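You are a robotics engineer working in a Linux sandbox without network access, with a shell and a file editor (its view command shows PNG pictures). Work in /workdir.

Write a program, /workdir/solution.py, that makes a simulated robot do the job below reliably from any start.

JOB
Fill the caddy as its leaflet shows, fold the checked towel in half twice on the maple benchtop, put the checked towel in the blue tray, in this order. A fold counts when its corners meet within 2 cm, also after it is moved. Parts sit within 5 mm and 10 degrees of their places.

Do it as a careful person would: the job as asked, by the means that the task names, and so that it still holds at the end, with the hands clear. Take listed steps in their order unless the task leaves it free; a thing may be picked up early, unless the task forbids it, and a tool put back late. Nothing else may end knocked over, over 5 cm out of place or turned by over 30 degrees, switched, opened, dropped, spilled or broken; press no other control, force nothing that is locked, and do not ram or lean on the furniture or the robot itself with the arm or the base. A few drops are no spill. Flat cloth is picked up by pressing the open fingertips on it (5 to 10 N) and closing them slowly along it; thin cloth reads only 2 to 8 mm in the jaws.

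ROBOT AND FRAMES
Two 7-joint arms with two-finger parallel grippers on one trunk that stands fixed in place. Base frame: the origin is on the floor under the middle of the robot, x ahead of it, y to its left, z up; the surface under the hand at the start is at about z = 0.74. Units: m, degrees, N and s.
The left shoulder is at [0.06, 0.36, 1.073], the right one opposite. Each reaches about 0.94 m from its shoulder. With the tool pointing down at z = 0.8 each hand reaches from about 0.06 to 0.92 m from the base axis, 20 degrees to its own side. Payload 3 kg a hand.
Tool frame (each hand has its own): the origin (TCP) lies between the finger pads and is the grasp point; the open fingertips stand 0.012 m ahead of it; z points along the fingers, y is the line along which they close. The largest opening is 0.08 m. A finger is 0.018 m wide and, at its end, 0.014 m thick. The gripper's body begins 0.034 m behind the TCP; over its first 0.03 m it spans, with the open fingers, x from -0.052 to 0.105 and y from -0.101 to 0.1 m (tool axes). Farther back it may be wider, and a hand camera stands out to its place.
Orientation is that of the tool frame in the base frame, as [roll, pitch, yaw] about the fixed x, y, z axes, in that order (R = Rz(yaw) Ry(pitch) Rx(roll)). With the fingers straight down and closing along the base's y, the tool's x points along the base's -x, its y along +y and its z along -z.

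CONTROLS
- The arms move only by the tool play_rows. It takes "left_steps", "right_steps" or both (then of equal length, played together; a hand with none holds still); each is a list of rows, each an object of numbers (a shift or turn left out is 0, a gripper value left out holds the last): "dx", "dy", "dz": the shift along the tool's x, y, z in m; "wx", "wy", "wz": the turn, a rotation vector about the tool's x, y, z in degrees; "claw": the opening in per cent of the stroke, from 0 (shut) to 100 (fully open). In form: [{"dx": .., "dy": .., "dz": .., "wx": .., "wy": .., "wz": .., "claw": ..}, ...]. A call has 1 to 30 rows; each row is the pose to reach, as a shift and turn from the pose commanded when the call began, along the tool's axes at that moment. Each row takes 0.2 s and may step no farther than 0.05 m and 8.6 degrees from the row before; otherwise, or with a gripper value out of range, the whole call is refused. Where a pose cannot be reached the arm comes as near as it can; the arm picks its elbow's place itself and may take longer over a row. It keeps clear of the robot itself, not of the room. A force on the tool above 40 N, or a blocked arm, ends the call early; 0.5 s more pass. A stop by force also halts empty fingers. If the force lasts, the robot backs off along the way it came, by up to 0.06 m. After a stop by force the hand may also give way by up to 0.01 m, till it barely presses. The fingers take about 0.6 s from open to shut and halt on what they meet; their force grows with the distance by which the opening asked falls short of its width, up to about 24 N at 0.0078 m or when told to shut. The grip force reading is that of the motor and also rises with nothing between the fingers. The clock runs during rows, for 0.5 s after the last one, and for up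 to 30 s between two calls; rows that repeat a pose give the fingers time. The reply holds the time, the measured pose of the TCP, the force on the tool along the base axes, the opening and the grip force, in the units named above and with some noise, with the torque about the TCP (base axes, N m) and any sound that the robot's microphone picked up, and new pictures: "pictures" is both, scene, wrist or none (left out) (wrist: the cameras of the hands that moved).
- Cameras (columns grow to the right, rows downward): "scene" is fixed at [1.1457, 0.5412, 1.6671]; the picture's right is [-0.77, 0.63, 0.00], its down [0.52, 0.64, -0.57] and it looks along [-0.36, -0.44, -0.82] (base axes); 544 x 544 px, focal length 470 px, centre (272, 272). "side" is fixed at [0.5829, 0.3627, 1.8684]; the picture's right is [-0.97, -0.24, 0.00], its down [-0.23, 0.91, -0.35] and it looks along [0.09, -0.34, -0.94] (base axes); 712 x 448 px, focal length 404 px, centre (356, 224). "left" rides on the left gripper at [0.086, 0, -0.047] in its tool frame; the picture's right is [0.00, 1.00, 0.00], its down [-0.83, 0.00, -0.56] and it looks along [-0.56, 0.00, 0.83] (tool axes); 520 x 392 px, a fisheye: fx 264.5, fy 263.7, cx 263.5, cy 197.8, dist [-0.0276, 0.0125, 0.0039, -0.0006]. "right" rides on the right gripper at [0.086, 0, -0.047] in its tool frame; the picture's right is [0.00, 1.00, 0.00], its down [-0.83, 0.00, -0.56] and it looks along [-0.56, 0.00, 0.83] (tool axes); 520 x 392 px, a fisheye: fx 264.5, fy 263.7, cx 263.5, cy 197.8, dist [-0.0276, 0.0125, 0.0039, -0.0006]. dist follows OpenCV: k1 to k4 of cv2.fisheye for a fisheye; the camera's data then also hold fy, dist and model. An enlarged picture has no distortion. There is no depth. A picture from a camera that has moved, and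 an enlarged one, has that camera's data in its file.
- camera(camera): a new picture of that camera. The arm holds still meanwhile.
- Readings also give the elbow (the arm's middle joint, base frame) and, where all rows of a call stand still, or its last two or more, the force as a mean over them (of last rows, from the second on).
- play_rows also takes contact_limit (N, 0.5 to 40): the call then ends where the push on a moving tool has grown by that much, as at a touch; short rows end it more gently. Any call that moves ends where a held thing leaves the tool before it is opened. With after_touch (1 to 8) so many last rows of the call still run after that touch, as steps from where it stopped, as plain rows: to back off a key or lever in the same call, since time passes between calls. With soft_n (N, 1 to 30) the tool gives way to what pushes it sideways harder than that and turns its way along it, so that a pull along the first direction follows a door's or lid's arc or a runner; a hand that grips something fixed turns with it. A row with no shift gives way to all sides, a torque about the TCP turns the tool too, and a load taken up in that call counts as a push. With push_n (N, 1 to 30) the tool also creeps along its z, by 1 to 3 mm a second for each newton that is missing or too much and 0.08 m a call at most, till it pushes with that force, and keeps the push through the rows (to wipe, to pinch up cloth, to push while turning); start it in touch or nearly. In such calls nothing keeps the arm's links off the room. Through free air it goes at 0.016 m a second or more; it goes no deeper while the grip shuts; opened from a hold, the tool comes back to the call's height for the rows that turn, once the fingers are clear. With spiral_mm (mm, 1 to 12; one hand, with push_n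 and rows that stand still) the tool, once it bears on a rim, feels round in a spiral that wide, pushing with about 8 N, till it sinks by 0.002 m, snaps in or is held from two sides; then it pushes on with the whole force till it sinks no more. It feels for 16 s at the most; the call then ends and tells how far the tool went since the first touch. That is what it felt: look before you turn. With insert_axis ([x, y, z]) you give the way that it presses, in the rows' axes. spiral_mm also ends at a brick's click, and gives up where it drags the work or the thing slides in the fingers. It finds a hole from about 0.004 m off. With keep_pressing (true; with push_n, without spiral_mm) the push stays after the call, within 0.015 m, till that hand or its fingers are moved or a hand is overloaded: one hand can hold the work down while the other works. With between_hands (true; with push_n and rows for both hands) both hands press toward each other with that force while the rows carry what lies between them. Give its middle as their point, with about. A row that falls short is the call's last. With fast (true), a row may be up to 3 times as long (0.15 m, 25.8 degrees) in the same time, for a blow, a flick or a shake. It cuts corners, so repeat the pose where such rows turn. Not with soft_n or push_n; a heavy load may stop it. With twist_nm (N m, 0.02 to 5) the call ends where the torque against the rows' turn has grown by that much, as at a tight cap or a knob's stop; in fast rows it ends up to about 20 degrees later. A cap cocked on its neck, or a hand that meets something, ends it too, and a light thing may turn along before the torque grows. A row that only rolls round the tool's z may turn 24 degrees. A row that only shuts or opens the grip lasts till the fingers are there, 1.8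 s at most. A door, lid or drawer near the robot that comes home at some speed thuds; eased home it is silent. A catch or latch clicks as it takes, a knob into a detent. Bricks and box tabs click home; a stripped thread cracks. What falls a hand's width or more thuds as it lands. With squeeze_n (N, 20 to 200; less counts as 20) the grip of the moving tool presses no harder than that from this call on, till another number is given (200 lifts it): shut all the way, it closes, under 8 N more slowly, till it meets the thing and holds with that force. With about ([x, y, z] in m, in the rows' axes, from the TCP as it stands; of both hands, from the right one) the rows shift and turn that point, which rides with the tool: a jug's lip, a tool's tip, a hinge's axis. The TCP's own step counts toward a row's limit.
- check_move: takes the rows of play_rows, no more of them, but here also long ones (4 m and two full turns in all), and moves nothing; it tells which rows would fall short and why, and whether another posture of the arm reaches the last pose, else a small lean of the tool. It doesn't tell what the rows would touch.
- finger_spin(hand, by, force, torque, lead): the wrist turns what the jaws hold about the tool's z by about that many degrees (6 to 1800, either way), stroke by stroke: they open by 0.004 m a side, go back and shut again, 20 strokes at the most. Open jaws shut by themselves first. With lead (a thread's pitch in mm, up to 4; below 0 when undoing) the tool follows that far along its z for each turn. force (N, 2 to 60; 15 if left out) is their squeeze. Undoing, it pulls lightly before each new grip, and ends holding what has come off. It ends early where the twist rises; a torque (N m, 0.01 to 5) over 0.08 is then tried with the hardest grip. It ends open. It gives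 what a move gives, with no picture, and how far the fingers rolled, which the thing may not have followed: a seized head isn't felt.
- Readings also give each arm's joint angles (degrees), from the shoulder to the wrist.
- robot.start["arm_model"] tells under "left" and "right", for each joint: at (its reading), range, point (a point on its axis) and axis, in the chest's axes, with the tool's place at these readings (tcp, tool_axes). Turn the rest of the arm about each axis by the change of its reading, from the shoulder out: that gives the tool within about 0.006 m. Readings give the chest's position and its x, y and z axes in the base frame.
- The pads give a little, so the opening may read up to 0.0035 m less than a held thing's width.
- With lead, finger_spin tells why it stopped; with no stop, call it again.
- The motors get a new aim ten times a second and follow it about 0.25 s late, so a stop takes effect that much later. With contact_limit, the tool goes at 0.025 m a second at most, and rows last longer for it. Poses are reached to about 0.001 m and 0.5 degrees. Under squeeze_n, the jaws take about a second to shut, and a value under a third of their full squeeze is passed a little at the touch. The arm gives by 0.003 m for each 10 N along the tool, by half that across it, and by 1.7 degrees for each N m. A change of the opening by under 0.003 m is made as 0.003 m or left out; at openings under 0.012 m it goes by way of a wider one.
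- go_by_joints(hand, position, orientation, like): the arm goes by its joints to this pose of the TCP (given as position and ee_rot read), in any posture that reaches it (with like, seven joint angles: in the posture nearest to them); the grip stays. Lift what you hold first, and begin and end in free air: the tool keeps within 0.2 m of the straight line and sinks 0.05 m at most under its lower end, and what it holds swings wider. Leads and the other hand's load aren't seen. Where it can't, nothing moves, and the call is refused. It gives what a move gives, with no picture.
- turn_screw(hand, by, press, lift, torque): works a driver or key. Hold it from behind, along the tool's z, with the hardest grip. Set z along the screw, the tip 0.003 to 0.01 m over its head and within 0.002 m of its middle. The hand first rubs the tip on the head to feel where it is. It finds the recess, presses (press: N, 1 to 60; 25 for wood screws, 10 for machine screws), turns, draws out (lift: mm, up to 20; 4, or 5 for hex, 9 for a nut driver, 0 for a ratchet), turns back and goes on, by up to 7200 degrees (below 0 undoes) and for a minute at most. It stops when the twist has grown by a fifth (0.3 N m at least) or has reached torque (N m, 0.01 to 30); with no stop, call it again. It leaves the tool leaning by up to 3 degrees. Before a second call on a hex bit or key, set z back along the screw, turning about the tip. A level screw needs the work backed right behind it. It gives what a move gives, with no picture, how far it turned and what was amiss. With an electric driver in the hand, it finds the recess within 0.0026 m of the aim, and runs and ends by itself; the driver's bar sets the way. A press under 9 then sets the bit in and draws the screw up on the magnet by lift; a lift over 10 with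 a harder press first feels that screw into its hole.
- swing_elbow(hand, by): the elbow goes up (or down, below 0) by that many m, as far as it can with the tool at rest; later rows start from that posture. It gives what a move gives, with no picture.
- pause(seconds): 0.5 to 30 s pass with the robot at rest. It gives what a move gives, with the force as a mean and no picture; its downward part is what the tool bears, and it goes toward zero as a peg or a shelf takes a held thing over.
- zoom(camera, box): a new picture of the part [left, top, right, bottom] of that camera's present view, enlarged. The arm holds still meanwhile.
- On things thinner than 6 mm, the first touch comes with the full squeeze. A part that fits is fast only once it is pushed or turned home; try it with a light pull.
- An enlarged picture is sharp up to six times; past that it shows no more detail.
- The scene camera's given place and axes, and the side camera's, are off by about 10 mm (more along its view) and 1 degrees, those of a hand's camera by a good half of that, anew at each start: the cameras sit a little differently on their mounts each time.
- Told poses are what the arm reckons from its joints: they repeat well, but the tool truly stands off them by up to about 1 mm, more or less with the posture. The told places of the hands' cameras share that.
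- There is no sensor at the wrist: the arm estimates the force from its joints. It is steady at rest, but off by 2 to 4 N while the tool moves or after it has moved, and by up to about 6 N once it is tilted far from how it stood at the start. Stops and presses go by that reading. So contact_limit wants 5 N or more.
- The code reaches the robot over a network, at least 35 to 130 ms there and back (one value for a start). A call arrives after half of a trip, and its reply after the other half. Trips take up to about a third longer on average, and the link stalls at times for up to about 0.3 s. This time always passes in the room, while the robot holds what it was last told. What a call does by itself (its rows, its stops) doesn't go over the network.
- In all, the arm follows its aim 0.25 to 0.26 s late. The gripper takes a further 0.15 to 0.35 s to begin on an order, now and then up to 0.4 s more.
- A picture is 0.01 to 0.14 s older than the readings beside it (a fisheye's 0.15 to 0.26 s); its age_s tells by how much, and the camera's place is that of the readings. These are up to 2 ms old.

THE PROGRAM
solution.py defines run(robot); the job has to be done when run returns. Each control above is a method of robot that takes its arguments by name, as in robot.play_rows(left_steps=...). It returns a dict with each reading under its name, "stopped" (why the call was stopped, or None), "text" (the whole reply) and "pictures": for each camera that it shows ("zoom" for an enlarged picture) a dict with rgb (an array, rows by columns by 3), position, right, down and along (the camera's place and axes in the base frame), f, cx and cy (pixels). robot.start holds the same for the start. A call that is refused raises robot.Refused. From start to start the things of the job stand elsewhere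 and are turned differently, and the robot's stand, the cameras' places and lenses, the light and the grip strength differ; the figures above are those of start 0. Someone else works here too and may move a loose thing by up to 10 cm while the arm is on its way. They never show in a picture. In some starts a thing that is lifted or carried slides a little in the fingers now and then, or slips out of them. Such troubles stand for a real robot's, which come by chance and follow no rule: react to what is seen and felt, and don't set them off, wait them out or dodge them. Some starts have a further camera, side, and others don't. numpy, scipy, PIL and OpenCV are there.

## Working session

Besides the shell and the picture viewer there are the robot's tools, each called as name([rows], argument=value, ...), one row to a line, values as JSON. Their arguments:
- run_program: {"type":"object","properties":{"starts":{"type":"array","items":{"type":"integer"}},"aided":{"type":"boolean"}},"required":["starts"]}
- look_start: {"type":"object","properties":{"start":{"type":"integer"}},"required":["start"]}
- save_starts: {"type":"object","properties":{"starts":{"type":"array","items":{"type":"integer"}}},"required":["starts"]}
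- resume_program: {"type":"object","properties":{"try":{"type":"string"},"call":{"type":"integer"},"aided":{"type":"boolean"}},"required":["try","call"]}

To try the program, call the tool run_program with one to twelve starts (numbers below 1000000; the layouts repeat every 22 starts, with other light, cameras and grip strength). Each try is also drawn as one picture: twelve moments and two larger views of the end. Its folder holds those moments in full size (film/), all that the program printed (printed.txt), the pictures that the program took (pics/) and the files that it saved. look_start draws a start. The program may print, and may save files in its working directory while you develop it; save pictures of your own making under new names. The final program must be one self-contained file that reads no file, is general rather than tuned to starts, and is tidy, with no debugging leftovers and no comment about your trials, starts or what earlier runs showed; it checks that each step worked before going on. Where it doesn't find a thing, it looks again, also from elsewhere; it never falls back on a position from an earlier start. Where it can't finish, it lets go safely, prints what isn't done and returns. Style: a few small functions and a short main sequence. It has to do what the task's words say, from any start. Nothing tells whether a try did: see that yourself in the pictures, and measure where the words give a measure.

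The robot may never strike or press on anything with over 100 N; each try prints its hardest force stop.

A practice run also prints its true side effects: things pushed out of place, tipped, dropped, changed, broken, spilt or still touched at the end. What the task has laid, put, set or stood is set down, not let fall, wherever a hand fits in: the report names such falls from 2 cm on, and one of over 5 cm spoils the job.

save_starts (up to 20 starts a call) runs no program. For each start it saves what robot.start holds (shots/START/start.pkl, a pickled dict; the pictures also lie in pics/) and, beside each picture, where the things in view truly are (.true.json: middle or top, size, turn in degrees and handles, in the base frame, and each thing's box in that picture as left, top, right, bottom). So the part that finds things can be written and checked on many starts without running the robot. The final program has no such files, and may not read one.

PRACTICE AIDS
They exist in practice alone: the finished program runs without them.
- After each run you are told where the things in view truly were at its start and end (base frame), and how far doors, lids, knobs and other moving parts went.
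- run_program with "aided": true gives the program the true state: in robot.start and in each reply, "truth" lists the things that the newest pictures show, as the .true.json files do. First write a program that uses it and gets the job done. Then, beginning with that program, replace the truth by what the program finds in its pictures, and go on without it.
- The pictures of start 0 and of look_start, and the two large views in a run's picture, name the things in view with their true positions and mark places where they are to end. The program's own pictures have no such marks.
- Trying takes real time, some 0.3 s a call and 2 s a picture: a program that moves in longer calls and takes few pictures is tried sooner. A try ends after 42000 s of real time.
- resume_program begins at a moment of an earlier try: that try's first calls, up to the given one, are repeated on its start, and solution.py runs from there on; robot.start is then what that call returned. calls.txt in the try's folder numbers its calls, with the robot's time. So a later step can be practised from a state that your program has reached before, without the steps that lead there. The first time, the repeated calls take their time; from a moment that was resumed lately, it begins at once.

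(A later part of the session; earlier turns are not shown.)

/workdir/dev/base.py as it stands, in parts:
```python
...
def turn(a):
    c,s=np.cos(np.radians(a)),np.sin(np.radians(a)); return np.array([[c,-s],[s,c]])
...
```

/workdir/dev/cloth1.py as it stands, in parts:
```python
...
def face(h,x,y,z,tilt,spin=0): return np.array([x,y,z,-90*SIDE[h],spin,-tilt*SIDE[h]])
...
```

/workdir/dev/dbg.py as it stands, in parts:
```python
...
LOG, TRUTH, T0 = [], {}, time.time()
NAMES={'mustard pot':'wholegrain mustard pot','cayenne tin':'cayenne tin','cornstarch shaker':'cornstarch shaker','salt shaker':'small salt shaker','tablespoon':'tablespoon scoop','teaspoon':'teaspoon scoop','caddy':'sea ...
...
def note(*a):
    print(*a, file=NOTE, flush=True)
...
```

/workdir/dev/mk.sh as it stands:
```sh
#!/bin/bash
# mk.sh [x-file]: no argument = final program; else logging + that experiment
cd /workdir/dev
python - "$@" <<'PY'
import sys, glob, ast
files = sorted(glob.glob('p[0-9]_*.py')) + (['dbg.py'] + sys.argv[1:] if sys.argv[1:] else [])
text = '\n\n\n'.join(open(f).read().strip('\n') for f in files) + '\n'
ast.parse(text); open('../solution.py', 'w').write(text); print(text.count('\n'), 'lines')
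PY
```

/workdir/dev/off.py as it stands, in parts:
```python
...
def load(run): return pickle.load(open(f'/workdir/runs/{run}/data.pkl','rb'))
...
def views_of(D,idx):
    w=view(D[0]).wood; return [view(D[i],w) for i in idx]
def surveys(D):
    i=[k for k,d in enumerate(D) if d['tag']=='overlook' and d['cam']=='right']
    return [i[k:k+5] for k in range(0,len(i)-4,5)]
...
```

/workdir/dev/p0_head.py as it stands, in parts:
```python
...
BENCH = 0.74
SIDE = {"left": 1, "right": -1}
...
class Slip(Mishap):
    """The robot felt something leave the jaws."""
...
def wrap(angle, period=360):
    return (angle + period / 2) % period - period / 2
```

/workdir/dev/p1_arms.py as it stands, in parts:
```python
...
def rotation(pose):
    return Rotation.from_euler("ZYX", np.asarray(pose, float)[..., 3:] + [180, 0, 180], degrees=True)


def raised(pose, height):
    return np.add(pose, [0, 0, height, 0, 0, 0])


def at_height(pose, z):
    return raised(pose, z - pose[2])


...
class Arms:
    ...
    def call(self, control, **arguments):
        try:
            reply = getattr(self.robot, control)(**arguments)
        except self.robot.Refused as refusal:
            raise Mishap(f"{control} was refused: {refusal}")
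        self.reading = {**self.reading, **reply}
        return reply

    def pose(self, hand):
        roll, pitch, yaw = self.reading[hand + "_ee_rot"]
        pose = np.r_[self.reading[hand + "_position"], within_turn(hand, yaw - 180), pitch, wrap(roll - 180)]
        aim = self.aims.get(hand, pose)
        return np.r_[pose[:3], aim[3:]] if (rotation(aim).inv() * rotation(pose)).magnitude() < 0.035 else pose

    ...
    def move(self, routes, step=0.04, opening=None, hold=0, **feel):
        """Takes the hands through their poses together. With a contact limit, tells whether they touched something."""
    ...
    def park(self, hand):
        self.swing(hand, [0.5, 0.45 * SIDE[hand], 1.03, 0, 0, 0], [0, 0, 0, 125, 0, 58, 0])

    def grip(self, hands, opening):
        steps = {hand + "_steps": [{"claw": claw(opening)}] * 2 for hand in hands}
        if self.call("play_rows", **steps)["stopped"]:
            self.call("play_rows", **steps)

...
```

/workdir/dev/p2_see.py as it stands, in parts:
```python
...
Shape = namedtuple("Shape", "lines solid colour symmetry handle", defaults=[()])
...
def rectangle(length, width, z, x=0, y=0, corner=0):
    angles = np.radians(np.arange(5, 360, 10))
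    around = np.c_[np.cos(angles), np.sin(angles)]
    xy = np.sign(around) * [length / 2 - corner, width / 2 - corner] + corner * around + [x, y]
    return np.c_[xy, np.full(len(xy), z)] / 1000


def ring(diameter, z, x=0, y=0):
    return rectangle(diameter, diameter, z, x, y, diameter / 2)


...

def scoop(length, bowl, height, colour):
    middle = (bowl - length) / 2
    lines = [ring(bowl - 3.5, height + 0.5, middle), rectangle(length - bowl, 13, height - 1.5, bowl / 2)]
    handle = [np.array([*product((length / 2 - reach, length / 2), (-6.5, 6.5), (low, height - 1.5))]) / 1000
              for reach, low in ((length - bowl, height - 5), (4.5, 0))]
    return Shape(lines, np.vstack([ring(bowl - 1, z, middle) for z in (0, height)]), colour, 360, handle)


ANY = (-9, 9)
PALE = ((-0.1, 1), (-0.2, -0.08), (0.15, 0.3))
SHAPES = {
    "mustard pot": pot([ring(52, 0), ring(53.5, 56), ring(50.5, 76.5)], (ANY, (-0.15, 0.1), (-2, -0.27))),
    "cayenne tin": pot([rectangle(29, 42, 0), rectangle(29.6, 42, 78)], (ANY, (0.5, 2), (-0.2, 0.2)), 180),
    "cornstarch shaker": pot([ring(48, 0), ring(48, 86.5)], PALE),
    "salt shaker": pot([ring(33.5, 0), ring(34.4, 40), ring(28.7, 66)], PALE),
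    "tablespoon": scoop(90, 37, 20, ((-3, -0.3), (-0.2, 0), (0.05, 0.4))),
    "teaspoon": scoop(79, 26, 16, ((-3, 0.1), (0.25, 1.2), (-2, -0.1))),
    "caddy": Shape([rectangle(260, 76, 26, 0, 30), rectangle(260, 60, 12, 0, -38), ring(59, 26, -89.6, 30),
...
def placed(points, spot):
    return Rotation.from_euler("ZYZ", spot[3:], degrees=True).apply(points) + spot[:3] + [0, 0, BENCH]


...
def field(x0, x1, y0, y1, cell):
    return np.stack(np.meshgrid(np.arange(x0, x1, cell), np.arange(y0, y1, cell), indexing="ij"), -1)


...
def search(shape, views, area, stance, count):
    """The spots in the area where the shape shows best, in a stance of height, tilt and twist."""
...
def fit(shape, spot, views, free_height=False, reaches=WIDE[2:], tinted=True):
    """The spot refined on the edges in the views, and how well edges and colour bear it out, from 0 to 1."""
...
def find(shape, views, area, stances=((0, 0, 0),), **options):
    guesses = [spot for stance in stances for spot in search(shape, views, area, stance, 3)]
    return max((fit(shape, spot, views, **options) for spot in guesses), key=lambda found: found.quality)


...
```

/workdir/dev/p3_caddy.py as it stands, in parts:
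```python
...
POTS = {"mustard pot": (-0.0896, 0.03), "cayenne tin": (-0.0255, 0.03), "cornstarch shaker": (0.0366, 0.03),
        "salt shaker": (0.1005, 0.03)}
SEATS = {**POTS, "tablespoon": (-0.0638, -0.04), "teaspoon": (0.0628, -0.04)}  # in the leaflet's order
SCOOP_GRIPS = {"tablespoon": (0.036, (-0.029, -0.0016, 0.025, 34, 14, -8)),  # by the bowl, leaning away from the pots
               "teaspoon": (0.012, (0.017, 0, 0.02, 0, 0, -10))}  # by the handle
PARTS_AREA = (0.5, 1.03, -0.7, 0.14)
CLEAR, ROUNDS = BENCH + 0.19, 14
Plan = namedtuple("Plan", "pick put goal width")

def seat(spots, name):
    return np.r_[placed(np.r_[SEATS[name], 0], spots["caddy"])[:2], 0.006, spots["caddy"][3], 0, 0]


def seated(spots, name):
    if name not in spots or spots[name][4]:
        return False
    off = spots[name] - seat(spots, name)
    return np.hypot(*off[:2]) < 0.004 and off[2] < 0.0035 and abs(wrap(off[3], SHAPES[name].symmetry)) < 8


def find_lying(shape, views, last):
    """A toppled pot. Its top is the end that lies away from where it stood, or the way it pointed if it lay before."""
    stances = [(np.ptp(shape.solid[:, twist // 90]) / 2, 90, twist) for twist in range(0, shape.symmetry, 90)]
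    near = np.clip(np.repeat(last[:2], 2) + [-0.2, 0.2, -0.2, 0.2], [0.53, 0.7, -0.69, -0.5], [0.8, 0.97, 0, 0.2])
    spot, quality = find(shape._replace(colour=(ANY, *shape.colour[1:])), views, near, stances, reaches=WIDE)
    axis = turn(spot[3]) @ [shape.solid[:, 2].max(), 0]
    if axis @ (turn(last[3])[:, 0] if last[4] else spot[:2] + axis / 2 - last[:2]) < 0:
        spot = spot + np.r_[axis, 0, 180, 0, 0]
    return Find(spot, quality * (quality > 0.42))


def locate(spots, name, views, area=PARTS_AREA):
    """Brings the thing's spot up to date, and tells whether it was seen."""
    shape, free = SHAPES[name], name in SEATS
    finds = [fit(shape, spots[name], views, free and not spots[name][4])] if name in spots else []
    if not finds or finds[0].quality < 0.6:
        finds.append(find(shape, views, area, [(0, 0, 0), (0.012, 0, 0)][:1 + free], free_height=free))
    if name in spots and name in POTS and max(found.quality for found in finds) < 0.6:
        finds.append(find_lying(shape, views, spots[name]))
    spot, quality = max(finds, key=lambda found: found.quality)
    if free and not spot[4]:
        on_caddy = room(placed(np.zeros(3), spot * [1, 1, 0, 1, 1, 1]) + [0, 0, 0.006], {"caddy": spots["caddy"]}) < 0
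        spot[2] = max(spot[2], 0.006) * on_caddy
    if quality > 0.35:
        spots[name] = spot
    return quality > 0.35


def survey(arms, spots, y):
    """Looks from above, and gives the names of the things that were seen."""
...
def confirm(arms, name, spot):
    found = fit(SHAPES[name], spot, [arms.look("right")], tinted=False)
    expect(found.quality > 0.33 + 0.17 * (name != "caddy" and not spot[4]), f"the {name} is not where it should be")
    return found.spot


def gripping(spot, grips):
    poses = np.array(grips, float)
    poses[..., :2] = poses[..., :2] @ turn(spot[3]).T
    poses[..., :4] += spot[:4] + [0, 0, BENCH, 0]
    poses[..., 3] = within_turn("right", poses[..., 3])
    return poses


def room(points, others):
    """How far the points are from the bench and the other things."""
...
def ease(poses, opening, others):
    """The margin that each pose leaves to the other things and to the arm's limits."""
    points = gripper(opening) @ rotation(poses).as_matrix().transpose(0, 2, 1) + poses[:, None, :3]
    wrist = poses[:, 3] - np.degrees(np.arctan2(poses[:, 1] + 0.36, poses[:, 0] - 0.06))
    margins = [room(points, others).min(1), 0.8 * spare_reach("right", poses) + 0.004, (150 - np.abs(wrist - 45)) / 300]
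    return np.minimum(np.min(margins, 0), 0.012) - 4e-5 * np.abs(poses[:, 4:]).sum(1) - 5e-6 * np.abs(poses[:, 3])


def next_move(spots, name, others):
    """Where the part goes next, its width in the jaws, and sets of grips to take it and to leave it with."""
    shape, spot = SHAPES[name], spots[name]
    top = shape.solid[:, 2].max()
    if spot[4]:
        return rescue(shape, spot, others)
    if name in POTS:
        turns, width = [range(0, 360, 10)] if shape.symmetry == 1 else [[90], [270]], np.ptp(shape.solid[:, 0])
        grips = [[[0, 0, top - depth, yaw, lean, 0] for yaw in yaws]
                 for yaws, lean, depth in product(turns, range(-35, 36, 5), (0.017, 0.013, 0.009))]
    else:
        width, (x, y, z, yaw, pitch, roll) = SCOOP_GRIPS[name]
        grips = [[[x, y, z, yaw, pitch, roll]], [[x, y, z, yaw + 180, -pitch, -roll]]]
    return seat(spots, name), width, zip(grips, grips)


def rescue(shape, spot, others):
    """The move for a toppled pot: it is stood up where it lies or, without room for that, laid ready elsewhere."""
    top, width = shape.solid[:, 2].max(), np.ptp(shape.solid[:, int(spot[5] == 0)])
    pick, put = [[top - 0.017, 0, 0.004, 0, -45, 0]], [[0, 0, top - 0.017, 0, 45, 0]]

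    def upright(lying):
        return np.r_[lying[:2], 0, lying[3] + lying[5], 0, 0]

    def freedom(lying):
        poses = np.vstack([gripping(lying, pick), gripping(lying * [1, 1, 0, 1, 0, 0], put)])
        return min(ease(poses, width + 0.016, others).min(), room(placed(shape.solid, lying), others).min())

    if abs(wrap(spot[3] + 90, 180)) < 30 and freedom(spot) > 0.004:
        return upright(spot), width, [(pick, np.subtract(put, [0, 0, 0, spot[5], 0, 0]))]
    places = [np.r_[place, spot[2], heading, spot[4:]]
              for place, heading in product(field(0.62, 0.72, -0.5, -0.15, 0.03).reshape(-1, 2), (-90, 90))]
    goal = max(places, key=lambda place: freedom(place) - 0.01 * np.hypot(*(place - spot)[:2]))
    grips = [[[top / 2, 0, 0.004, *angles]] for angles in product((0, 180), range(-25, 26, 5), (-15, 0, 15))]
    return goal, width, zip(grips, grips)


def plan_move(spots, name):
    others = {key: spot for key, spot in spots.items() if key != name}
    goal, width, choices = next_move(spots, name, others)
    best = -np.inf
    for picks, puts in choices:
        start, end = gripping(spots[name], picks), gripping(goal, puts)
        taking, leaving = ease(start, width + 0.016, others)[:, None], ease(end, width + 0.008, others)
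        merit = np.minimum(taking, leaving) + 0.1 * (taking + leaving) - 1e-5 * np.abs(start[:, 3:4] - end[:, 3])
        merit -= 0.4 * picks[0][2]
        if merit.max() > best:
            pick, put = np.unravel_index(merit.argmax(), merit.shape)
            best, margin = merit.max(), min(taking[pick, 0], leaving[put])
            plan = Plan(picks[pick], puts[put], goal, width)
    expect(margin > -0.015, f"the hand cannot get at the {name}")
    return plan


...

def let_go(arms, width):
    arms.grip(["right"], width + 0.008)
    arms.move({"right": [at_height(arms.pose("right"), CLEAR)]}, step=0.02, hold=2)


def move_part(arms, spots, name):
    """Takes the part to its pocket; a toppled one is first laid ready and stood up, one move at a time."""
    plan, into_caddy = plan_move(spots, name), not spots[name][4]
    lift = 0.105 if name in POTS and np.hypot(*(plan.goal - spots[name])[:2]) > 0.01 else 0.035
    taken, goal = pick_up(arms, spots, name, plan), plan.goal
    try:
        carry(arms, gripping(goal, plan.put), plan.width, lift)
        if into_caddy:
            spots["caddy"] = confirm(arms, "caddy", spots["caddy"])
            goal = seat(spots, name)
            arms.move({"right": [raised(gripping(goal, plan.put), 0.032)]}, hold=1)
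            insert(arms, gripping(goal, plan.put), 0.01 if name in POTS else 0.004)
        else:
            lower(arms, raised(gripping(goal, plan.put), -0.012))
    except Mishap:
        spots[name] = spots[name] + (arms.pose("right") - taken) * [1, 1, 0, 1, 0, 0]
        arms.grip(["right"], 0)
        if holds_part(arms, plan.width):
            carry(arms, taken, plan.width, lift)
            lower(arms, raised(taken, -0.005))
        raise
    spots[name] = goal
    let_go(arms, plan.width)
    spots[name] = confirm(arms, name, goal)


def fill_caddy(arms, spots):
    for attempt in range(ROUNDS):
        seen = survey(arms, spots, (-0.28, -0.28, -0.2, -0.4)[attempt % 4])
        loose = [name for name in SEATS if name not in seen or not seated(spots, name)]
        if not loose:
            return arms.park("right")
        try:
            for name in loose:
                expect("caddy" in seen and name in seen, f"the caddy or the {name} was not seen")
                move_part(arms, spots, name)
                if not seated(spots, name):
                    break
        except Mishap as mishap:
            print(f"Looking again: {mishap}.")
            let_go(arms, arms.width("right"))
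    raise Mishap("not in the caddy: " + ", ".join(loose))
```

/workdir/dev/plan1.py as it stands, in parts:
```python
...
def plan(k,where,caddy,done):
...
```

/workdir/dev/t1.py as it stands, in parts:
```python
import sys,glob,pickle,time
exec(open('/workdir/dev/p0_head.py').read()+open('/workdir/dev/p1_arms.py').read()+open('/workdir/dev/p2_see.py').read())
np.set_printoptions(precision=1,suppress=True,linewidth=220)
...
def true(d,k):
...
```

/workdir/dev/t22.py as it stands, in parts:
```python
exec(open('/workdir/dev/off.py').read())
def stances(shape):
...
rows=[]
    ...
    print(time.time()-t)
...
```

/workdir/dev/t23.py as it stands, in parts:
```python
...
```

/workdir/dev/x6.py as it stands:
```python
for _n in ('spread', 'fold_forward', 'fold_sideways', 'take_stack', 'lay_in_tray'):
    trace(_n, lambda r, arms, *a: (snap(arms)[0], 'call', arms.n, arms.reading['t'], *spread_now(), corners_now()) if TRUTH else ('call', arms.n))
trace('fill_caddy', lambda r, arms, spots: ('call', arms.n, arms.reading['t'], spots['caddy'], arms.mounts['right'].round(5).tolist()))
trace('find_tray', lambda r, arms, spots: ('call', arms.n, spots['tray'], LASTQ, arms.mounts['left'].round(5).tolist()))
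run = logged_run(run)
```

View /workdir/view/m.png

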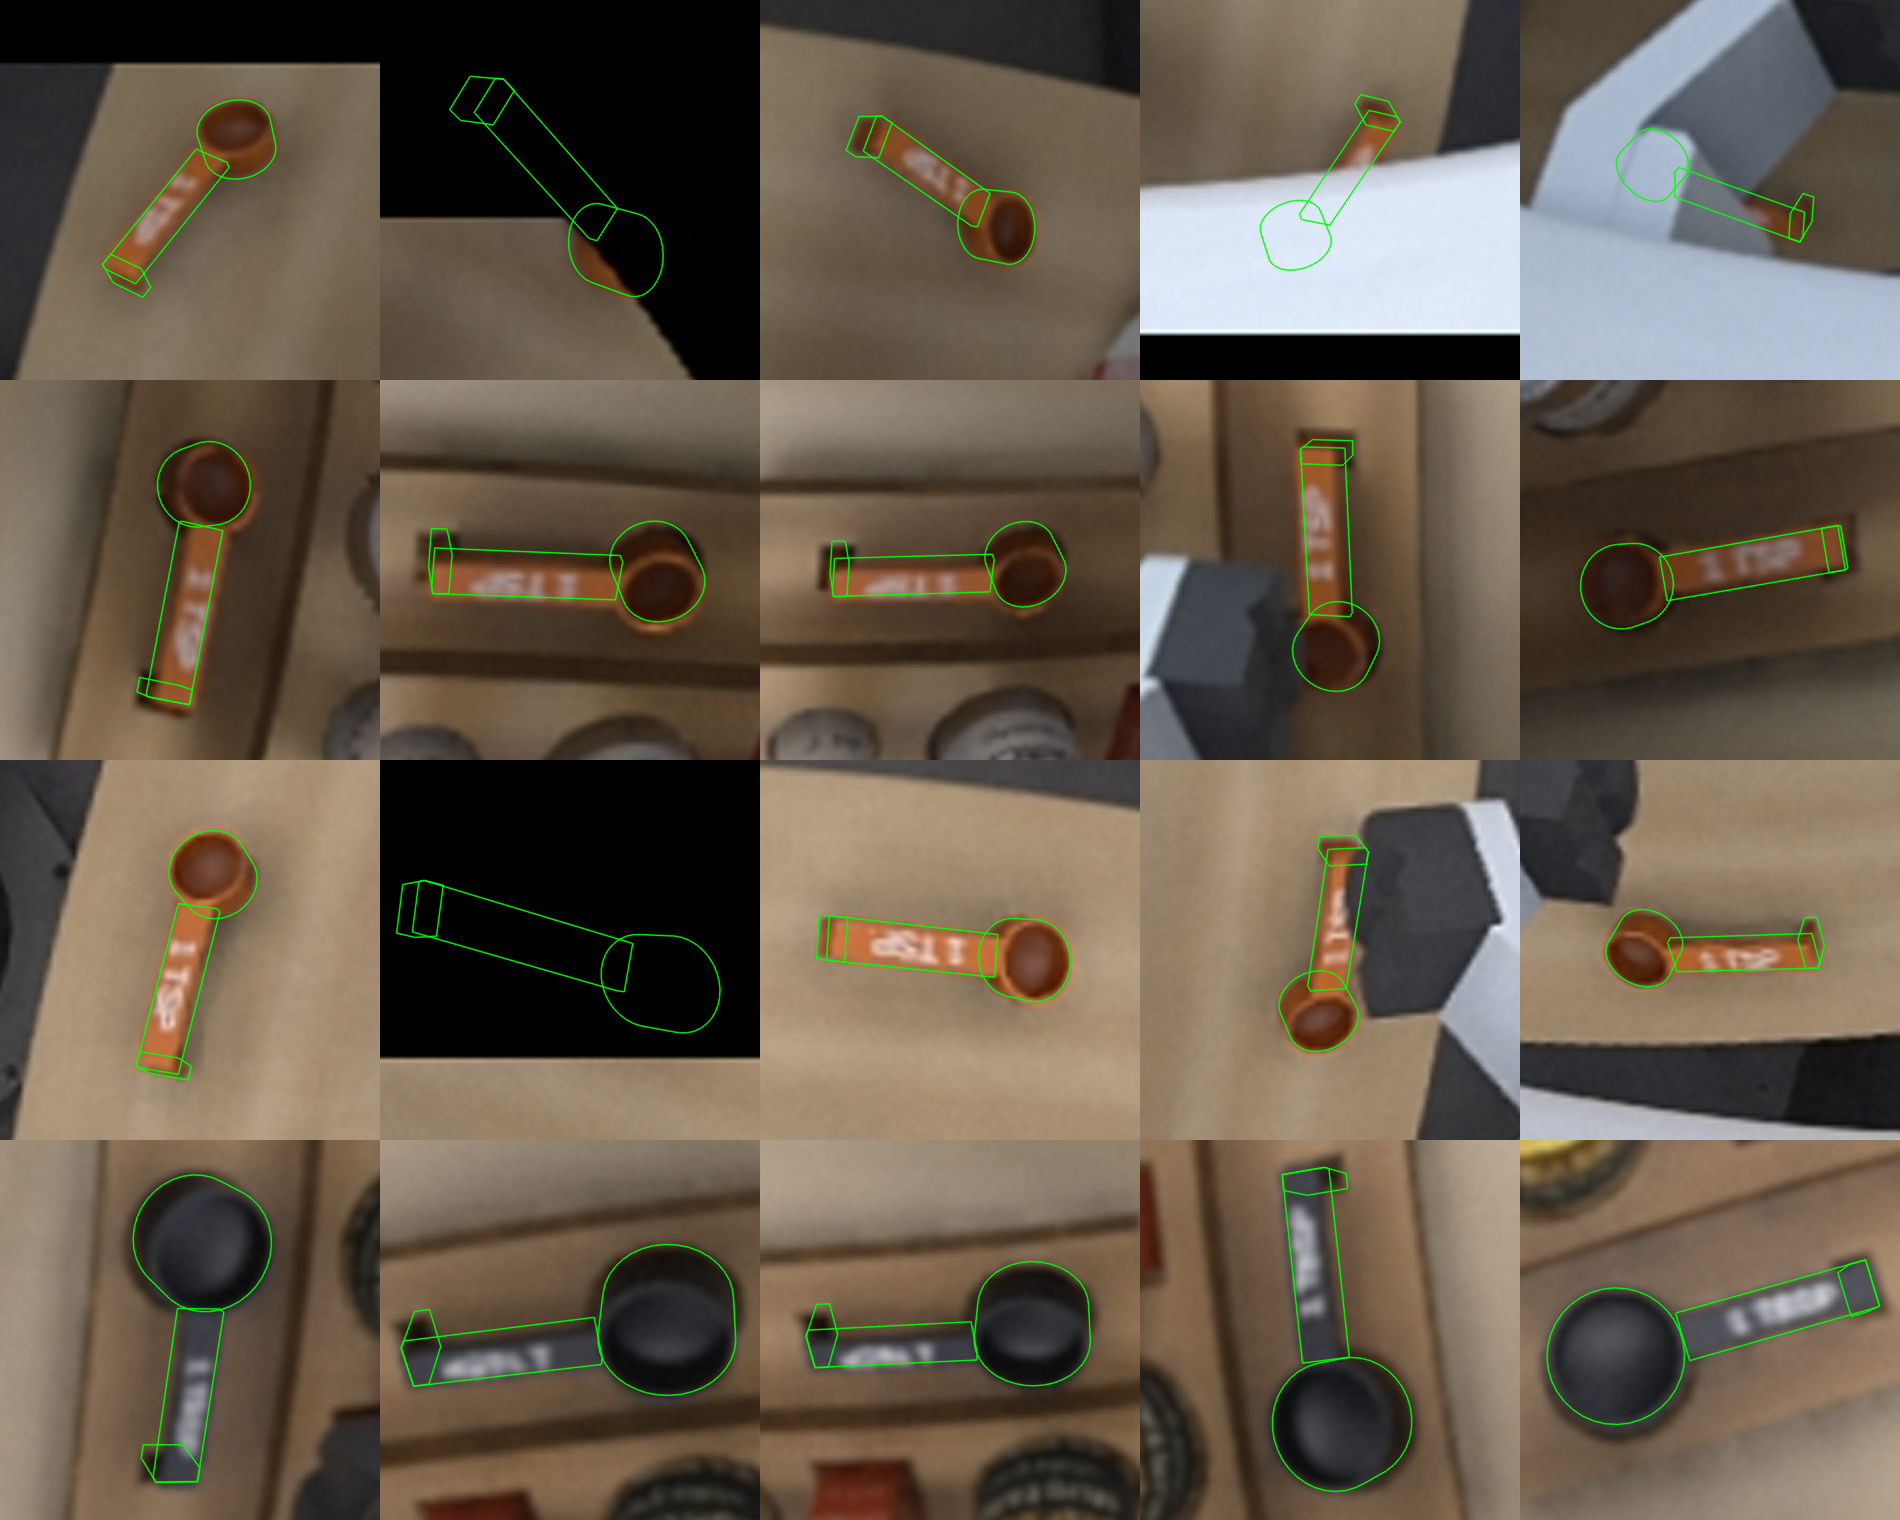

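```bash
cd /workdir/dev; cat > t25.py <<'E'
exec(open('/workdir/dev/t22.py').read().split('rows=[]')[0])
def scoop2(p,colour):
    length,bowl,height,hw,drop,thick,foot,inner,lip=p
    middle=(bowl-length)/2
    lines=[ring(bowl-inner,height+lip,middle),rectangle(length-bowl,hw,height-drop,bowl/2)]
    handle=[np.array([*product((length/2-reach,length/2),(-hw/2,hw/2),(low,height-drop))])/1000 for reach,low in ((length-bowl,height-drop-thick),(foot,0))]
    return Shape(lines,np.vstack([ring(bowl,z,middle) for z in (0,height)]),colour,360,handle)
def one(name):
    sets=[]
    for run in sorted(glob.glob('/workdir/runs/085*'))[::2]:
        run=os.path.basename(run); D=load(run); L=open(f'/workdir/runs/{run}/note.txt').read().split('\n')
        k=next((i for i,l in enumerate(L) if 'plan_move '+name in l),None)
        if k is None: continue
        idx=[int(l.split()[2]) for l in L[k:k+5] if ' look ' in l][:2]
        spot=np.array(re.search(r'\[(.*?)\]',next(l for l in L if 'locate '+name in l))[1].split(),float)
        sets.append((views_of(D,surveys(D)[0][:3:2]+idx),spot))
    def score(p):
        sh=scoop2(p,SHAPES[name].colour)
        return np.mean([[fit(sh,s+[0,0,0,0,t,0],V,reaches=(0.003,0.0015),tinted=False).quality for t in (0,1e-6)] for V,s in sets],0)
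    p=np.array([90,36.5,20,13,1.5,3.5,4.5,3,0.5] if name=='tablespoon' else [79,26,16,13,1.5,3.5,4.5,3.5,0.5]); best=score(p); print(name,p,best,flush=True)
    for st in (1,0.5):
        for i in range(9):
            for d in (st,-st):
                q=p.copy(); q[i]+=d; s=score(q)
                if s.sum()>best.sum(): p,best=q,s; break
        print(name,p,best,flush=True)
with Pool(2) as p: p.map(one,['tablespoon','teaspoon'])
E
time python t25.py
```

```text
teaspoon [79.  26.  16.  13.   1.5  3.5  4.5  3.5  0.5] [0.67  0.597]
tablespoon [90.  36.5 20.  13.   1.5  3.5  4.5  3.   0.5] [0.805 0.662]
teaspoon [78.  25.  15.  13.   1.5  3.5  4.5  2.5  1.5] [0.783 0.698]
tablespoon [90.  35.5 20.  12.   0.5  2.5  3.5  2.   1.5] [0.885 0.82 ]
teaspoon [78.  24.5 15.  12.5  1.   3.   5.   3.   1.5] [0.794 0.743]
tablespoon [89.5 35.  20.  12.5  0.5  2.5  3.5  1.5  1.5] [0.906 0.844]
real	0m24.636s
user	0m41.767s
sys	0m0.411s
```

```bash
cd /workdir/dev; cat > t26.py <<'E'
exec(open('/workdir/dev/off.py').read())
def truth(start):
    T={}
    for f in glob.glob(f'/workdir/shots/{start%22}/pics/*.true.json'):
        for t in json.load(open(f))['things']: T[t['name']]=t
    return T
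def one(name):
    E=[]
    for run in sorted(glob.glob('/workdir/runs/08[45]*')):
        run=os.path.basename(run)
        try: D=load(run)
        except Exception: continue
        L=open(f'/workdir/runs/{run}/note.txt').read().split('\n')
        k=next((i for i,l in enumerate(L) if 'plan_move '+name in l),None)
        if k is None: continue
        idx=[int(l.split()[2]) for l in L[k:k+5] if ' look ' in l][:2]
        spot=np.array(re.search(r'\[(.*?)\]',next(l for l in L if 'locate '+name in l))[1].split(),float)
        t=truth(int(run.split('start')[1]))[name+' scoop']; row=[]
        for ii in (surveys(D)[0],idx[:1],idx[1:]):
            spot,q=fit(SHAPES[name],spot,views_of(D,ii),tinted=False); row+=[*(spot[:2]-t['centre'][:2])@turn(spot[3])*1000,wrap(spot[3]-t['yaw']),q]
        E.append(row)
    print(name,len(E),'\n',np.mean(E,0).round(2),'\n',np.std(E,0).round(2))
with Pool(2) as p: p.map(one,['tablespoon','teaspoon'])
E
python t26.py; python - <<'E'
def sub(f, a, b, n=1):
    s=open(f).read(); assert s.count(a)==n,(f,a,s.count(a)); open(f,'w').write(s.replace(a,b))
s=open('p2_see.py').read(); i=s.index('def scoop('); j=s.index('ANY =')
open('p2_see.py','w').write(s[:i]+'''def scoop(length, bowl, height, colour):
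    middle = (bowl - length) / 2
    lines = [ring(bowl - 2, height + 1, middle), rectangle(length - bowl, 12.5, height - 0.7, bowl / 2)]
    handle = [np.array([*product((length / 2 - reach, length / 2), (-6.2, 6.2), (low, height - 0.7))]) / 1000
              for reach, low in ((length - bowl, height - 3.5), (4, 0))]
    return Shape(lines, np.vstack([ring(bowl, z, middle) for z in (0, height)]), colour, 360, handle)


'''+s[j:])
sub('p2_see.py','scoop(90, 37, 20,','scoop(89.5, 35.3, 20,'); sub('p2_see.py','scoop(79, 26, 16,','scoop(78, 24.6, 15,')
E
python t26.py; python t23.py
```

```text
teaspoon 12 
 [ 0.63  0.03  0.21  0.68  0.23 -0.24  0.08  0.84 -0.01 -0.27  0.33  0.81] 
 [0.73 0.72 0.35 0.07 0.59 0.72 0.33 0.04 0.76 0.85 0.3  0.08]
tablespoon 14 
 [-0.25  0.06  0.28  0.81  0.02  0.1  -0.27  0.89  0.38  0.93  0.47  0.88] 
 [0.64 0.5  0.35 0.04 0.58 0.5  0.35 0.03 0.67 0.65 0.41 0.04]
tablespoon 14 
 [ 0.26  0.16  0.19  0.86  0.29 -0.12 -0.32  0.93  0.54  0.48  0.22  0.88] 
 [0.63 0.52 0.37 0.03 0.58 0.52 0.36 0.01 0.67 0.64 0.39 0.04]
teaspoon 12 
 [ 0.48 -0.01  0.34  0.7   0.27 -0.26 -0.02  0.88 -0.8  -0.24 -0.1   0.83] 
 [0.75 0.7  0.41 0.06 0.59 0.73 0.32 0.03 1.29 0.85 0.25 0.07]
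2200 | tab0 up 0.84 sil 0.82 side 0.40 inv 0.63 | tab-1 up 0.62 sil 0.53 side 0.45 inv 0.46 | tea0 up 0.76 sil 0.69 side 0.59 inv 0.56 | tea-1 up 0.56 sil 0.53 side 0.55 inv 0.54
2211 | tab0 up 0.83 sil 0.80 side 0.47 inv 0.58 | tab-1 up 0.64 sil 0.58 side 0.38 inv 0.49 | tea0 up 0.71 sil 0.72 side 0.62 inv 0.59 | tea-1 up 0.53 sil 0.51 side 0.51 inv 0.53
2212 | tab0 up 0.83 sil 0.78 side 0.41 inv 0.62 | tab-1 up 0.62 sil 0.56 side 0.38 inv 0.45 | tea0 up 0.72 sil 0.69 side 0.60 inv 0.43 | tea-1 up 0.53 sil 0.51 side 0.54 inv 0.48
2213 | tab0 up 0.84 sil 0.82 side 0.42 inv 0.67 | tab-1 up 0.64 sil 0.55 side 0.36 inv 0.45 | tea0 up 0.75 sil 0.70 side 0.58 inv 0.62 | tea-1 up 0.55 sil 0.52 side 0.58 inv 0.45
2214 | tab0 up 0.85 sil 0.81 side 0.41 inv 0.63 | tab-1 up 0.68 sil 0.62 side 0.43 inv 0.49 | tea0 up 0.67 sil 0.67 side 0.64 inv 0.54 | tea-1 up 0.55 sil 0.50 side 0.50 inv 0.56
2215 | tab0 up 0.87 sil 0.82 side 0.41 inv 0.58 | tab-1 up 0.66 sil 0.53 side 0.37 inv 0.45 | tea0 up 0.63 sil 0.64 side 0.55 inv 0.50 | tea-1 up 0.57 sil 0.53 side 0.54 inv 0.48
2216 | tab0 up 0.89 sil 0.86 side 0.42 inv 0.66 | tab-1 up 0.38 sil 0.45 side 0.36 inv 0.46 | tea0 up 0.77 sil 0.75 side 0.56 inv 0.61 | tea-1 up 0.79 sil 0.75 side 0.53 inv 0.63
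2217 | tab0 up 0.90 sil 0.87 side 0.47 inv 0.73 | tab-1 up 0.73 sil 0.62 side 0.48 inv 0.52 | tea0 up 0.69 sil 0.67 side 0.60 inv 0.61 | tea-1 up 0.63 sil 0.55 side 0.53 inv 0.54
2218 | tab0 up 0.91 sil 0.86 side 0.41 inv 0.62 | tab-1 up 0.60 sil 0.52 side 0.35 inv 0.51 | tea0 up 0.56 sil 0.57 side 0.44 inv 0.40 | tea-1 up 0.55 sil 0.49 side 0.63 inv 0.54
2219 | tab0 up 0.91 sil 0.84 side 0.43 inv 0.63 | tab-1 up 0.68 sil 0.60 side 0.37 inv 0.55 | tea0 up 0.79 sil 0.75 side 0.65 inv 0.64 | tea-1 up 0.61 sil 0.51 side 0.57 inv 0.48
2220 | tab0 up 0.86 sil 0.78 side 0.44 inv 0.68 | tab-1 up 0.68 sil 0.60 side 0.42 inv 0.51 | tea0 up 0.68 sil 0.68 side 0.64 inv 0.59 | tea-1 up 0.62 sil 0.55 side 0.55 inv 0.45
2221 | tab0 up 0.86 sil 0.81 side 0.42 inv 0.64 | tab-1 up 0.40 sil 0.43 side 0.89 inv 0.53 | tea0 up 0.75 sil 0.69 side 0.58 inv 0.63 | tea-1 up 0.78 sil 0.71 side 0.59 inv 0.64
```

```bash
cd /workdir/dev; cat > t23.py <<'E'
exec(open('/workdir/dev/t22.py').read().split('rows=[]')[0])
def one(run):
    D=load(run); S=surveys(D); out=[]
    L=[l for l in open(f'/workdir/runs/{run}/note.txt') if l.strip().startswith('locate')]
    for name in ('tablespoon','teaspoon'):
        ls=[l for l in L if name in l]
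        for k in (0,-1):
            V=views_of(D,S[k]); sh=SHAPES[name]; spot=np.array(re.search(r'\[(.*?)\]',ls[k])[1].split(),float)
            area=np.repeat(spot[:2],2)+[-.08,.08,-.08,.08]
            up=fit(sh,spot,V,True).quality
            F=[find(sh,V,area,[np.add(s,[0.012*(spot[2]>0),0,0])]).quality for s in stances(sh)]
            out.append(f'{name[:3]}{k} up {up:.2f} side {max(F[:2]):.2f} inv {F[2]:.2f}')
    return run[-4:]+' | '+' | '.join(out)
with Pool(2) as p:
    for r in p.imap(one,[os.path.basename(r) for r in sorted(glob.glob('/workdir/runs/085*'))]): print(r,flush=True)
E
python t23.py
```

```text
2200 | tab0 up 0.84 side 0.38 inv 0.63 | tab-1 up 0.62 side 0.42 inv 0.39 | tea0 up 0.76 side 0.58 inv 0.58 | tea-1 up 0.56 side 0.46 inv 0.53
2211 | tab0 up 0.83 side 0.41 inv 0.57 | tab-1 up 0.64 side 0.35 inv 0.39 | tea0 up 0.71 side 0.57 inv 0.54 | tea-1 up 0.53 side 0.45 inv 0.50
2212 | tab0 up 0.83 side 0.40 inv 0.63 | tab-1 up 0.62 side 0.34 inv 0.45 | tea0 up 0.72 side 0.62 inv 0.43 | tea-1 up 0.53 side 0.45 inv 0.47
2213 | tab0 up 0.84 side 0.42 inv 0.67 | tab-1 up 0.64 side 0.32 inv 0.35 | tea0 up 0.75 side 0.52 inv 0.62 | tea-1 up 0.55 side 0.52 inv 0.39
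2214 | tab0 up 0.85 side 0.42 inv 0.63 | tab-1 up 0.68 side 0.38 inv 0.36 | tea0 up 0.67 side 0.63 inv 0.56 | tea-1 up 0.55 side 0.47 inv 0.54
2215 | tab0 up 0.87 side 0.39 inv 0.58 | tab-1 up 0.66 side 0.37 inv 0.39 | tea0 up 0.63 side 0.55 inv 0.49 | tea-1 up 0.57 side 0.47 inv 0.47
2216 | tab0 up 0.89 side 0.41 inv 0.65 | tab-1 up 0.38 side 0.34 inv 0.41 | tea0 up 0.77 side 0.55 inv 0.59 | tea-1 up 0.79 side 0.52 inv 0.61
2217 | tab0 up 0.90 side 0.49 inv 0.71 | tab-1 up 0.73 side 0.31 inv 0.45 | tea0 up 0.69 side 0.56 inv 0.59 | tea-1 up 0.63 side 0.49 inv 0.52
2218 | tab0 up 0.91 side 0.38 inv 0.63 | tab-1 up 0.60 side 0.35 inv 0.48 | tea0 up 0.56 side 0.42 inv 0.36 | tea-1 up 0.55 side 0.48 inv 0.54
2219 | tab0 up 0.91 side 0.40 inv 0.64 | tab-1 up 0.68 side 0.34 inv 0.40 | tea0 up 0.79 side 0.60 inv 0.63 | tea-1 up 0.61 side 0.47 inv 0.42
2220 | tab0 up 0.86 side 0.43 inv 0.67 | tab-1 up 0.68 side 0.38 inv 0.42 | tea0 up 0.68 side 0.62 inv 0.59 | tea-1 up 0.62 side 0.45 inv 0.45
2221 | tab0 up 0.86 side 0.43 inv 0.64 | tab-1 up 0.40 side 0.89 inv 0.46 | tea0 up 0.75 side 0.58 inv 0.63 | tea-1 up 0.78 side 0.58 inv 0.64
```

```bash
cd /workdir/dev; python - <<'E'
def sub(f, a, b, n=1):
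    s=open(f).read(); assert s.count(a)==n,(f,a,s.count(a)); open(f,'w').write(s.replace(a,b))
f='p3_caddy.py'
sub(f,'''CLEAR, ROUNDS = BENCH + 0.19, 14
''','''SPARE_PLACES = field(0.62, 0.72, -0.5, -0.15, 0.03).reshape(-1, 2)  # where a fallen part may be put down
CLEAR, ROUNDS = BENCH + 0.19, 20
''')
sub(f,'''def locate(spots''','''def find_tipped(shape, views, last):
    """A scoop that lies on its side or its rim, on the bench or the caddy's ledge."""
    middle, (radius, height) = shape.solid[:, 0].mean(), shape.solid[:, 1:].max(0)
    slope = (radius - 0.006) / (shape.handle[0].max() - middle)
    stances = [(radius + middle * slope, 90, side * (90 - np.degrees(slope))) for side in (1, -1)] + [(height, 180, 90)]
    return find(shape, views, around(last), [*stances, *np.add(stances, [0.012, 0, 0])])


def locate(spots''')
sub(f,'''def find_lying(shape''','''def around(spot):
    return np.clip(np.repeat(spot[:2], 2) + [-0.2, 0.2, -0.2, 0.2], [0.51, 0.7, -0.69, -0.5], [0.8, 0.97, 0, 0.2])


def find_lying(shape''')
sub(f,'''    near = np.clip(np.repeat(last[:2], 2) + [-0.2, 0.2, -0.2, 0.2], [0.53, 0.7, -0.69, -0.5], [0.8, 0.97, 0, 0.2])
''','')
sub(f,'views, near, stances','views, around(last), stances')
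sub(f,'''def seated(spots, name):
    if name not in spots or spots[name][4]:
        return False
    off = spots[name] - seat(spots, name)
    return np.hypot(*off[:2]) < 0.004 and off[2] < 0.0035 and abs(wrap(off[3], SHAPES[name].symmetry)) < 8
''','''def seated(spots, name, spot):
    x, y, z, heading, tilt, _ = spot - seat(spots, name)
    return np.hypot(x, y) < 0.004 and z < 0.0035 and abs(wrap(heading, SHAPES[name].symmetry)) < 8 and not tilt
''')
sub(f,'not seated(spots, name)','not seated(spots, name, spots[name])',2)
sub(f,'''        finds.append(find_lying(shape, views, spots[name]))
''','''        finds.append(find_lying(shape, views, spots[name]))
    if name in spots and name in SCOOP_GRIPS and not any(seated(spots, name, s) and q > 0.45 for s, q in finds):
        finds.append(find_tipped(shape, views, spots[name]))
''')
sub(f,'''        return rescue(shape, spot, others)
''','''        return (stand_pot if name in POTS else roll_scoop)(shape, spot, others)
''')
sub(f,'def rescue(','def stand_pot(')
sub(f,'''    places = [np.r_[place, spot[2], heading, spot[4:]]
              for place, heading in product(field(0.62, 0.72, -0.5, -0.15, 0.03).reshape(-1, 2), (-90, 90))]
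''','''    places = [np.r_[place, spot[2], heading, spot[4:]] for place, heading in product(SPARE_PLACES, (-90, 90))]
''')
sub(f,'''def plan_move(''','''def roll_scoop(shape, spot, others):
    """The move for a tipped scoop: held by its bowl, it is put down so far turned that it rolls onto its next face."""
    middle, (radius, height) = shape.solid[:, 0].mean(), shape.solid[:, 1:].max(0)
    drop, y = middle * turn(spot[5])[:, 0]
    if spot[4] == 90:
        x, z, angle, ways = height - 0.015, 0.008 - drop, 60, [(180, -45), (0, 32)]
    else:
        x, z, angle, ways = 0, 0.021 - height, 77, product((0, 180), (-45, 32))
    moves = [([x, y, z, yaw, end - np.sign(end) * (angle - less), 0], [0, 0, 0.022, yaw, end, 0], less)
             for (yaw, end), less in product(ways, range(0, 60, 5))]
    margins = ease(gripping(spot, [move[0] for move in moves]), 2 * radius + 0.016, others)
    pick, put, _ = moves[np.argmax(np.minimum(margins, 0.003) - [5e-5 * move[2] for move in moves])]

    def freedom(goal):
        way = np.linspace(raised(gripping(spot, pick), 0.03), gripping(goal, put), 8)[1:]
        return min(ease(way, 2 * radius, others).min(), room(placed(ring(160, 10), goal), others).min())

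    places = [np.r_[place, 0, heading, 0, 0] for place, heading in product(SPARE_PLACES, (-90, 90))]
    goal = max(places, key=lambda place: freedom(place) - 0.01 * np.hypot(place[0] - 0.68, place[1] - spot[1]))
    return goal, 2 * radius, [([pick], [put])]


def plan_move(''')
sub(f,'''def let_go(arms, width):
    arms.grip(["right"], width + 0.008)
    arms.move({"right": [at_height(arms.pose("right"), CLEAR)]}, step=0.02, hold=2)
''','''def let_go(arms, width, back=0):
    """Opens the jaws, draws them back along the fingers by that much, and rises."""
    arms.grip(["right"], width + 0.008)
    here = arms.pose("right")
    clear = here - np.r_[rotation(here).apply([0, 0, back]), 0, 0, 0]
    arms.move({"right": [clear, at_height(clear, CLEAR)]}, step=0.02, hold=2)
''')
sub(f,'''    let_go(arms, plan.width)
    spots[name] = confirm(arms, name, goal)
''','''    let_go(arms, plan.width, 0 if into_caddy else 0.03)
    if into_caddy:
        spots[name] = confirm(arms, name, goal)
''')
sub(f,'"""Takes the part to its pocket; a toppled one is first laid ready and stood up, one move at a time."""','"""Takes the part to its pocket; a fallen one is first put upright, one move at a time."""')
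E
grep -n 'n=\|^[0-9]* look' ../runs/085_start2216/note.txt | sed -n '20,22p'; cat > x15.py <<'E'
# scoop drop harness: pots must be in already (or get put in). Drops scoops in odd poses, then lets fill_caddy recover.
import random
_move_part, _carry = move_part, carry
class Done(Exception): pass
def run(robot):
    global move_part
    rnd = random.Random(int(abs(robot.start['right_position'][1]) * 1e5) + SEED)
    arms, spots, todo = Arms(robot), {}, {name: list(kinds) for name, kinds in DROPS.items()}
    def move_part(arms, spots, name):
        global carry
        t = TRUTH.get(NAMES[name]); note('   STATE', name, spots[name], t and (t['centre'], t['yaw'], t['tilt']))
        carry = _carry
        if todo.get(name) and not spots[name][4]:
            def carry(arms, pose, width, lift):
                global carry
                carry, kind, here = _carry, todo[name].pop(0), arms.pose('right')
                arms.move({'right': [at_height(here, pose[2] + lift)]}, step=0.015)
                drop(arms, spots, name, kind, here, pose, lift, rnd)
                note('   DROP', name, kind, arms.pose('right')); arms.grip(['right'], 0.075); arms.call('pause', seconds=1)
                raise Slip('harness drop')
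        _move_part(arms, spots, name)
    if robot.start['t'] < 1:
        for hand in SIDE: arms.park(hand)
    try: fill_caddy(arms, spots)
    except Mishap as m: print('FAILED', m)
def drop(arms, spots, name, kind, here, pose, lift, rnd):
    if kind == 'late':
        s = 1 - rnd.uniform(0.012, 0.05) / np.hypot(*(pose - here)[:2])
        to = at_height(here + s * (pose - here), pose[2] + lift) + [0, rnd.uniform(-.01, .01), 0, rnd.uniform(-15, 15), 0, 0]
    else:
        heading = spots[name][3] if name not in POTS else here[3] + 90
        axis = np.r_[turn(heading)[:, 0], 0] * kind * rnd.choice((1, -1))
        e = (Rotation.from_rotvec(axis, degrees=True) * rotation(here)).as_euler('ZYX', degrees=True) - [180, 0, 180]
        to = np.r_[0.68, -0.33, BENCH + 0.08, here[3] + wrap(e[0] - here[3]), e[1], wrap(e[2])]
        arms.move({'right': [np.r_[to[:3], here[3:]]]}, step=0.025)
    arms.move({'right': [to]}, step=0.025)
SEED, DROPS = 0, {'tablespoon': [55], 'teaspoon': [55, 55]}
E
./mk.sh x15.py x6.py; grep -n 'plan_move tablespoon' -B3 ../runs/085_start{2200,2214,2215,2217,2219}/note.txt | grep look
```

```text
55:67 look 19 right ['confirm', 'move_part']
59:72 look 20 right ['confirm', 'move_part']
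62:74 look 21 right ['confirm', 'pick_up']
1180 lines
../runs/085_start2200/note.txt-59-73 look 20 right ['confirm', 'move_part']
../runs/085_start2214/note.txt-59-72 look 20 right ['confirm', 'move_part']
../runs/085_start2215/note.txt-59-73 look 20 right ['confirm', 'move_part']
../runs/085_start2217/note.txt-59-74 look 20 right ['confirm', 'move_part']
../runs/085_start2219/note.txt-73-76 look 20 right ['confirm', 'move_part']
```

```bash
cd /workdir/dev; python - <<'E'
s=open('x15.py').read()
s=s.replace("        for hand in SIDE: arms.park(hand)\n","        for hand in SIDE: arms.park(hand)\n    else:\n        survey(arms, spots, -0.28); todo = RESUMED\n        for name in SEATS: spots.setdefault(name, np.r_[TRUTH[NAMES[name]]['centre'][:2], 0, 0, 0, 0])\n")
s+="RESUMED = {'teaspoon': [55, 55]}\n"
open('x15.py','w').write(s)
E
./mk.sh x15.py x6.py
```

```text
1184 lines
```

resume_program(try="085_start2216", call=120, aided=true)

```text
start 2216: the program ran to its end; ended at 659 s after 157 calls; force stops 0; side effects: none; picture: runs/086_start2216/film.png
truly, at the start (base frame, m): seasoning caddy middle [0.857, -0.326, 0.753], turned -75.0 degrees; wholegrain mustard pot middle [0.697, -0.275, 0.778], turned -86.0 degrees; cayenne tin middle [0.673, -0.079, 0.779], turned -98.0 degrees; cornstarch shaker middle [0.681, -0.409, 0.783], turned -89.0 degrees; small salt shaker middle [0.714, -0.198, 0.774], turned -81.0 degrees; tablespoon scoop middle [0.58, -0.286, 0.75], turned -93.0 degrees; teaspoon scoop middle [0.587, -0.128, 0.748], turned -72.0 degrees; checked towel middle [0.767, 0.067, 0.745], its own corners [[0.588, 0.21, 0.744], [0.809, 0.107, 0.763], [0.916, -0.11, 0.741], [0.9, 0.208, 0.741]], 65% lying open; maple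 benchtop top [0.93, 0.0, 0.74], turned -90.0 degrees; linen tray top [0.806, 0.4, 0.744], turned -111.0 degrees
truly, at the end (base frame, m): seasoning caddy middle [0.857, -0.325, 0.753], turned -75.0 degrees; wholegrain mustard pot middle [0.863, -0.231, 0.784], turned -90.0 degrees; cayenne tin middle [0.879, -0.294, 0.785], turned 105.0 degrees; cornstarch shaker middle [0.896, -0.353, 0.789], turned -94.0 degrees; small salt shaker middle [0.912, -0.413, 0.78], turned -76.0 degrees; tablespoon scoop middle [0.803, -0.274, 0.756], turned -76.0 degrees; teaspoon scoop middle [0.836, -0.396, 0.754], turned -74.0 degrees; checked towel middle [0.767, 0.067, 0.745], its own corners [[0.588, 0.21, 0.744], [0.809, 0.107, 0.763], [0.916, -0.11, 0.741], [0.9, 0.208, 0.741]], 65% lying open; maple benchtop top [0.93, 0.0, 0.74], turned -90.0 degrees; linen tray top [0.806, 0.4, 0.744], turned -111.0 degrees; blue tray middle [0.806, 0.4, 0.75], turned -111.0 degrees
Looking again: harness drop.
Looking again: harness drop.
real 519 sim 659.0
```

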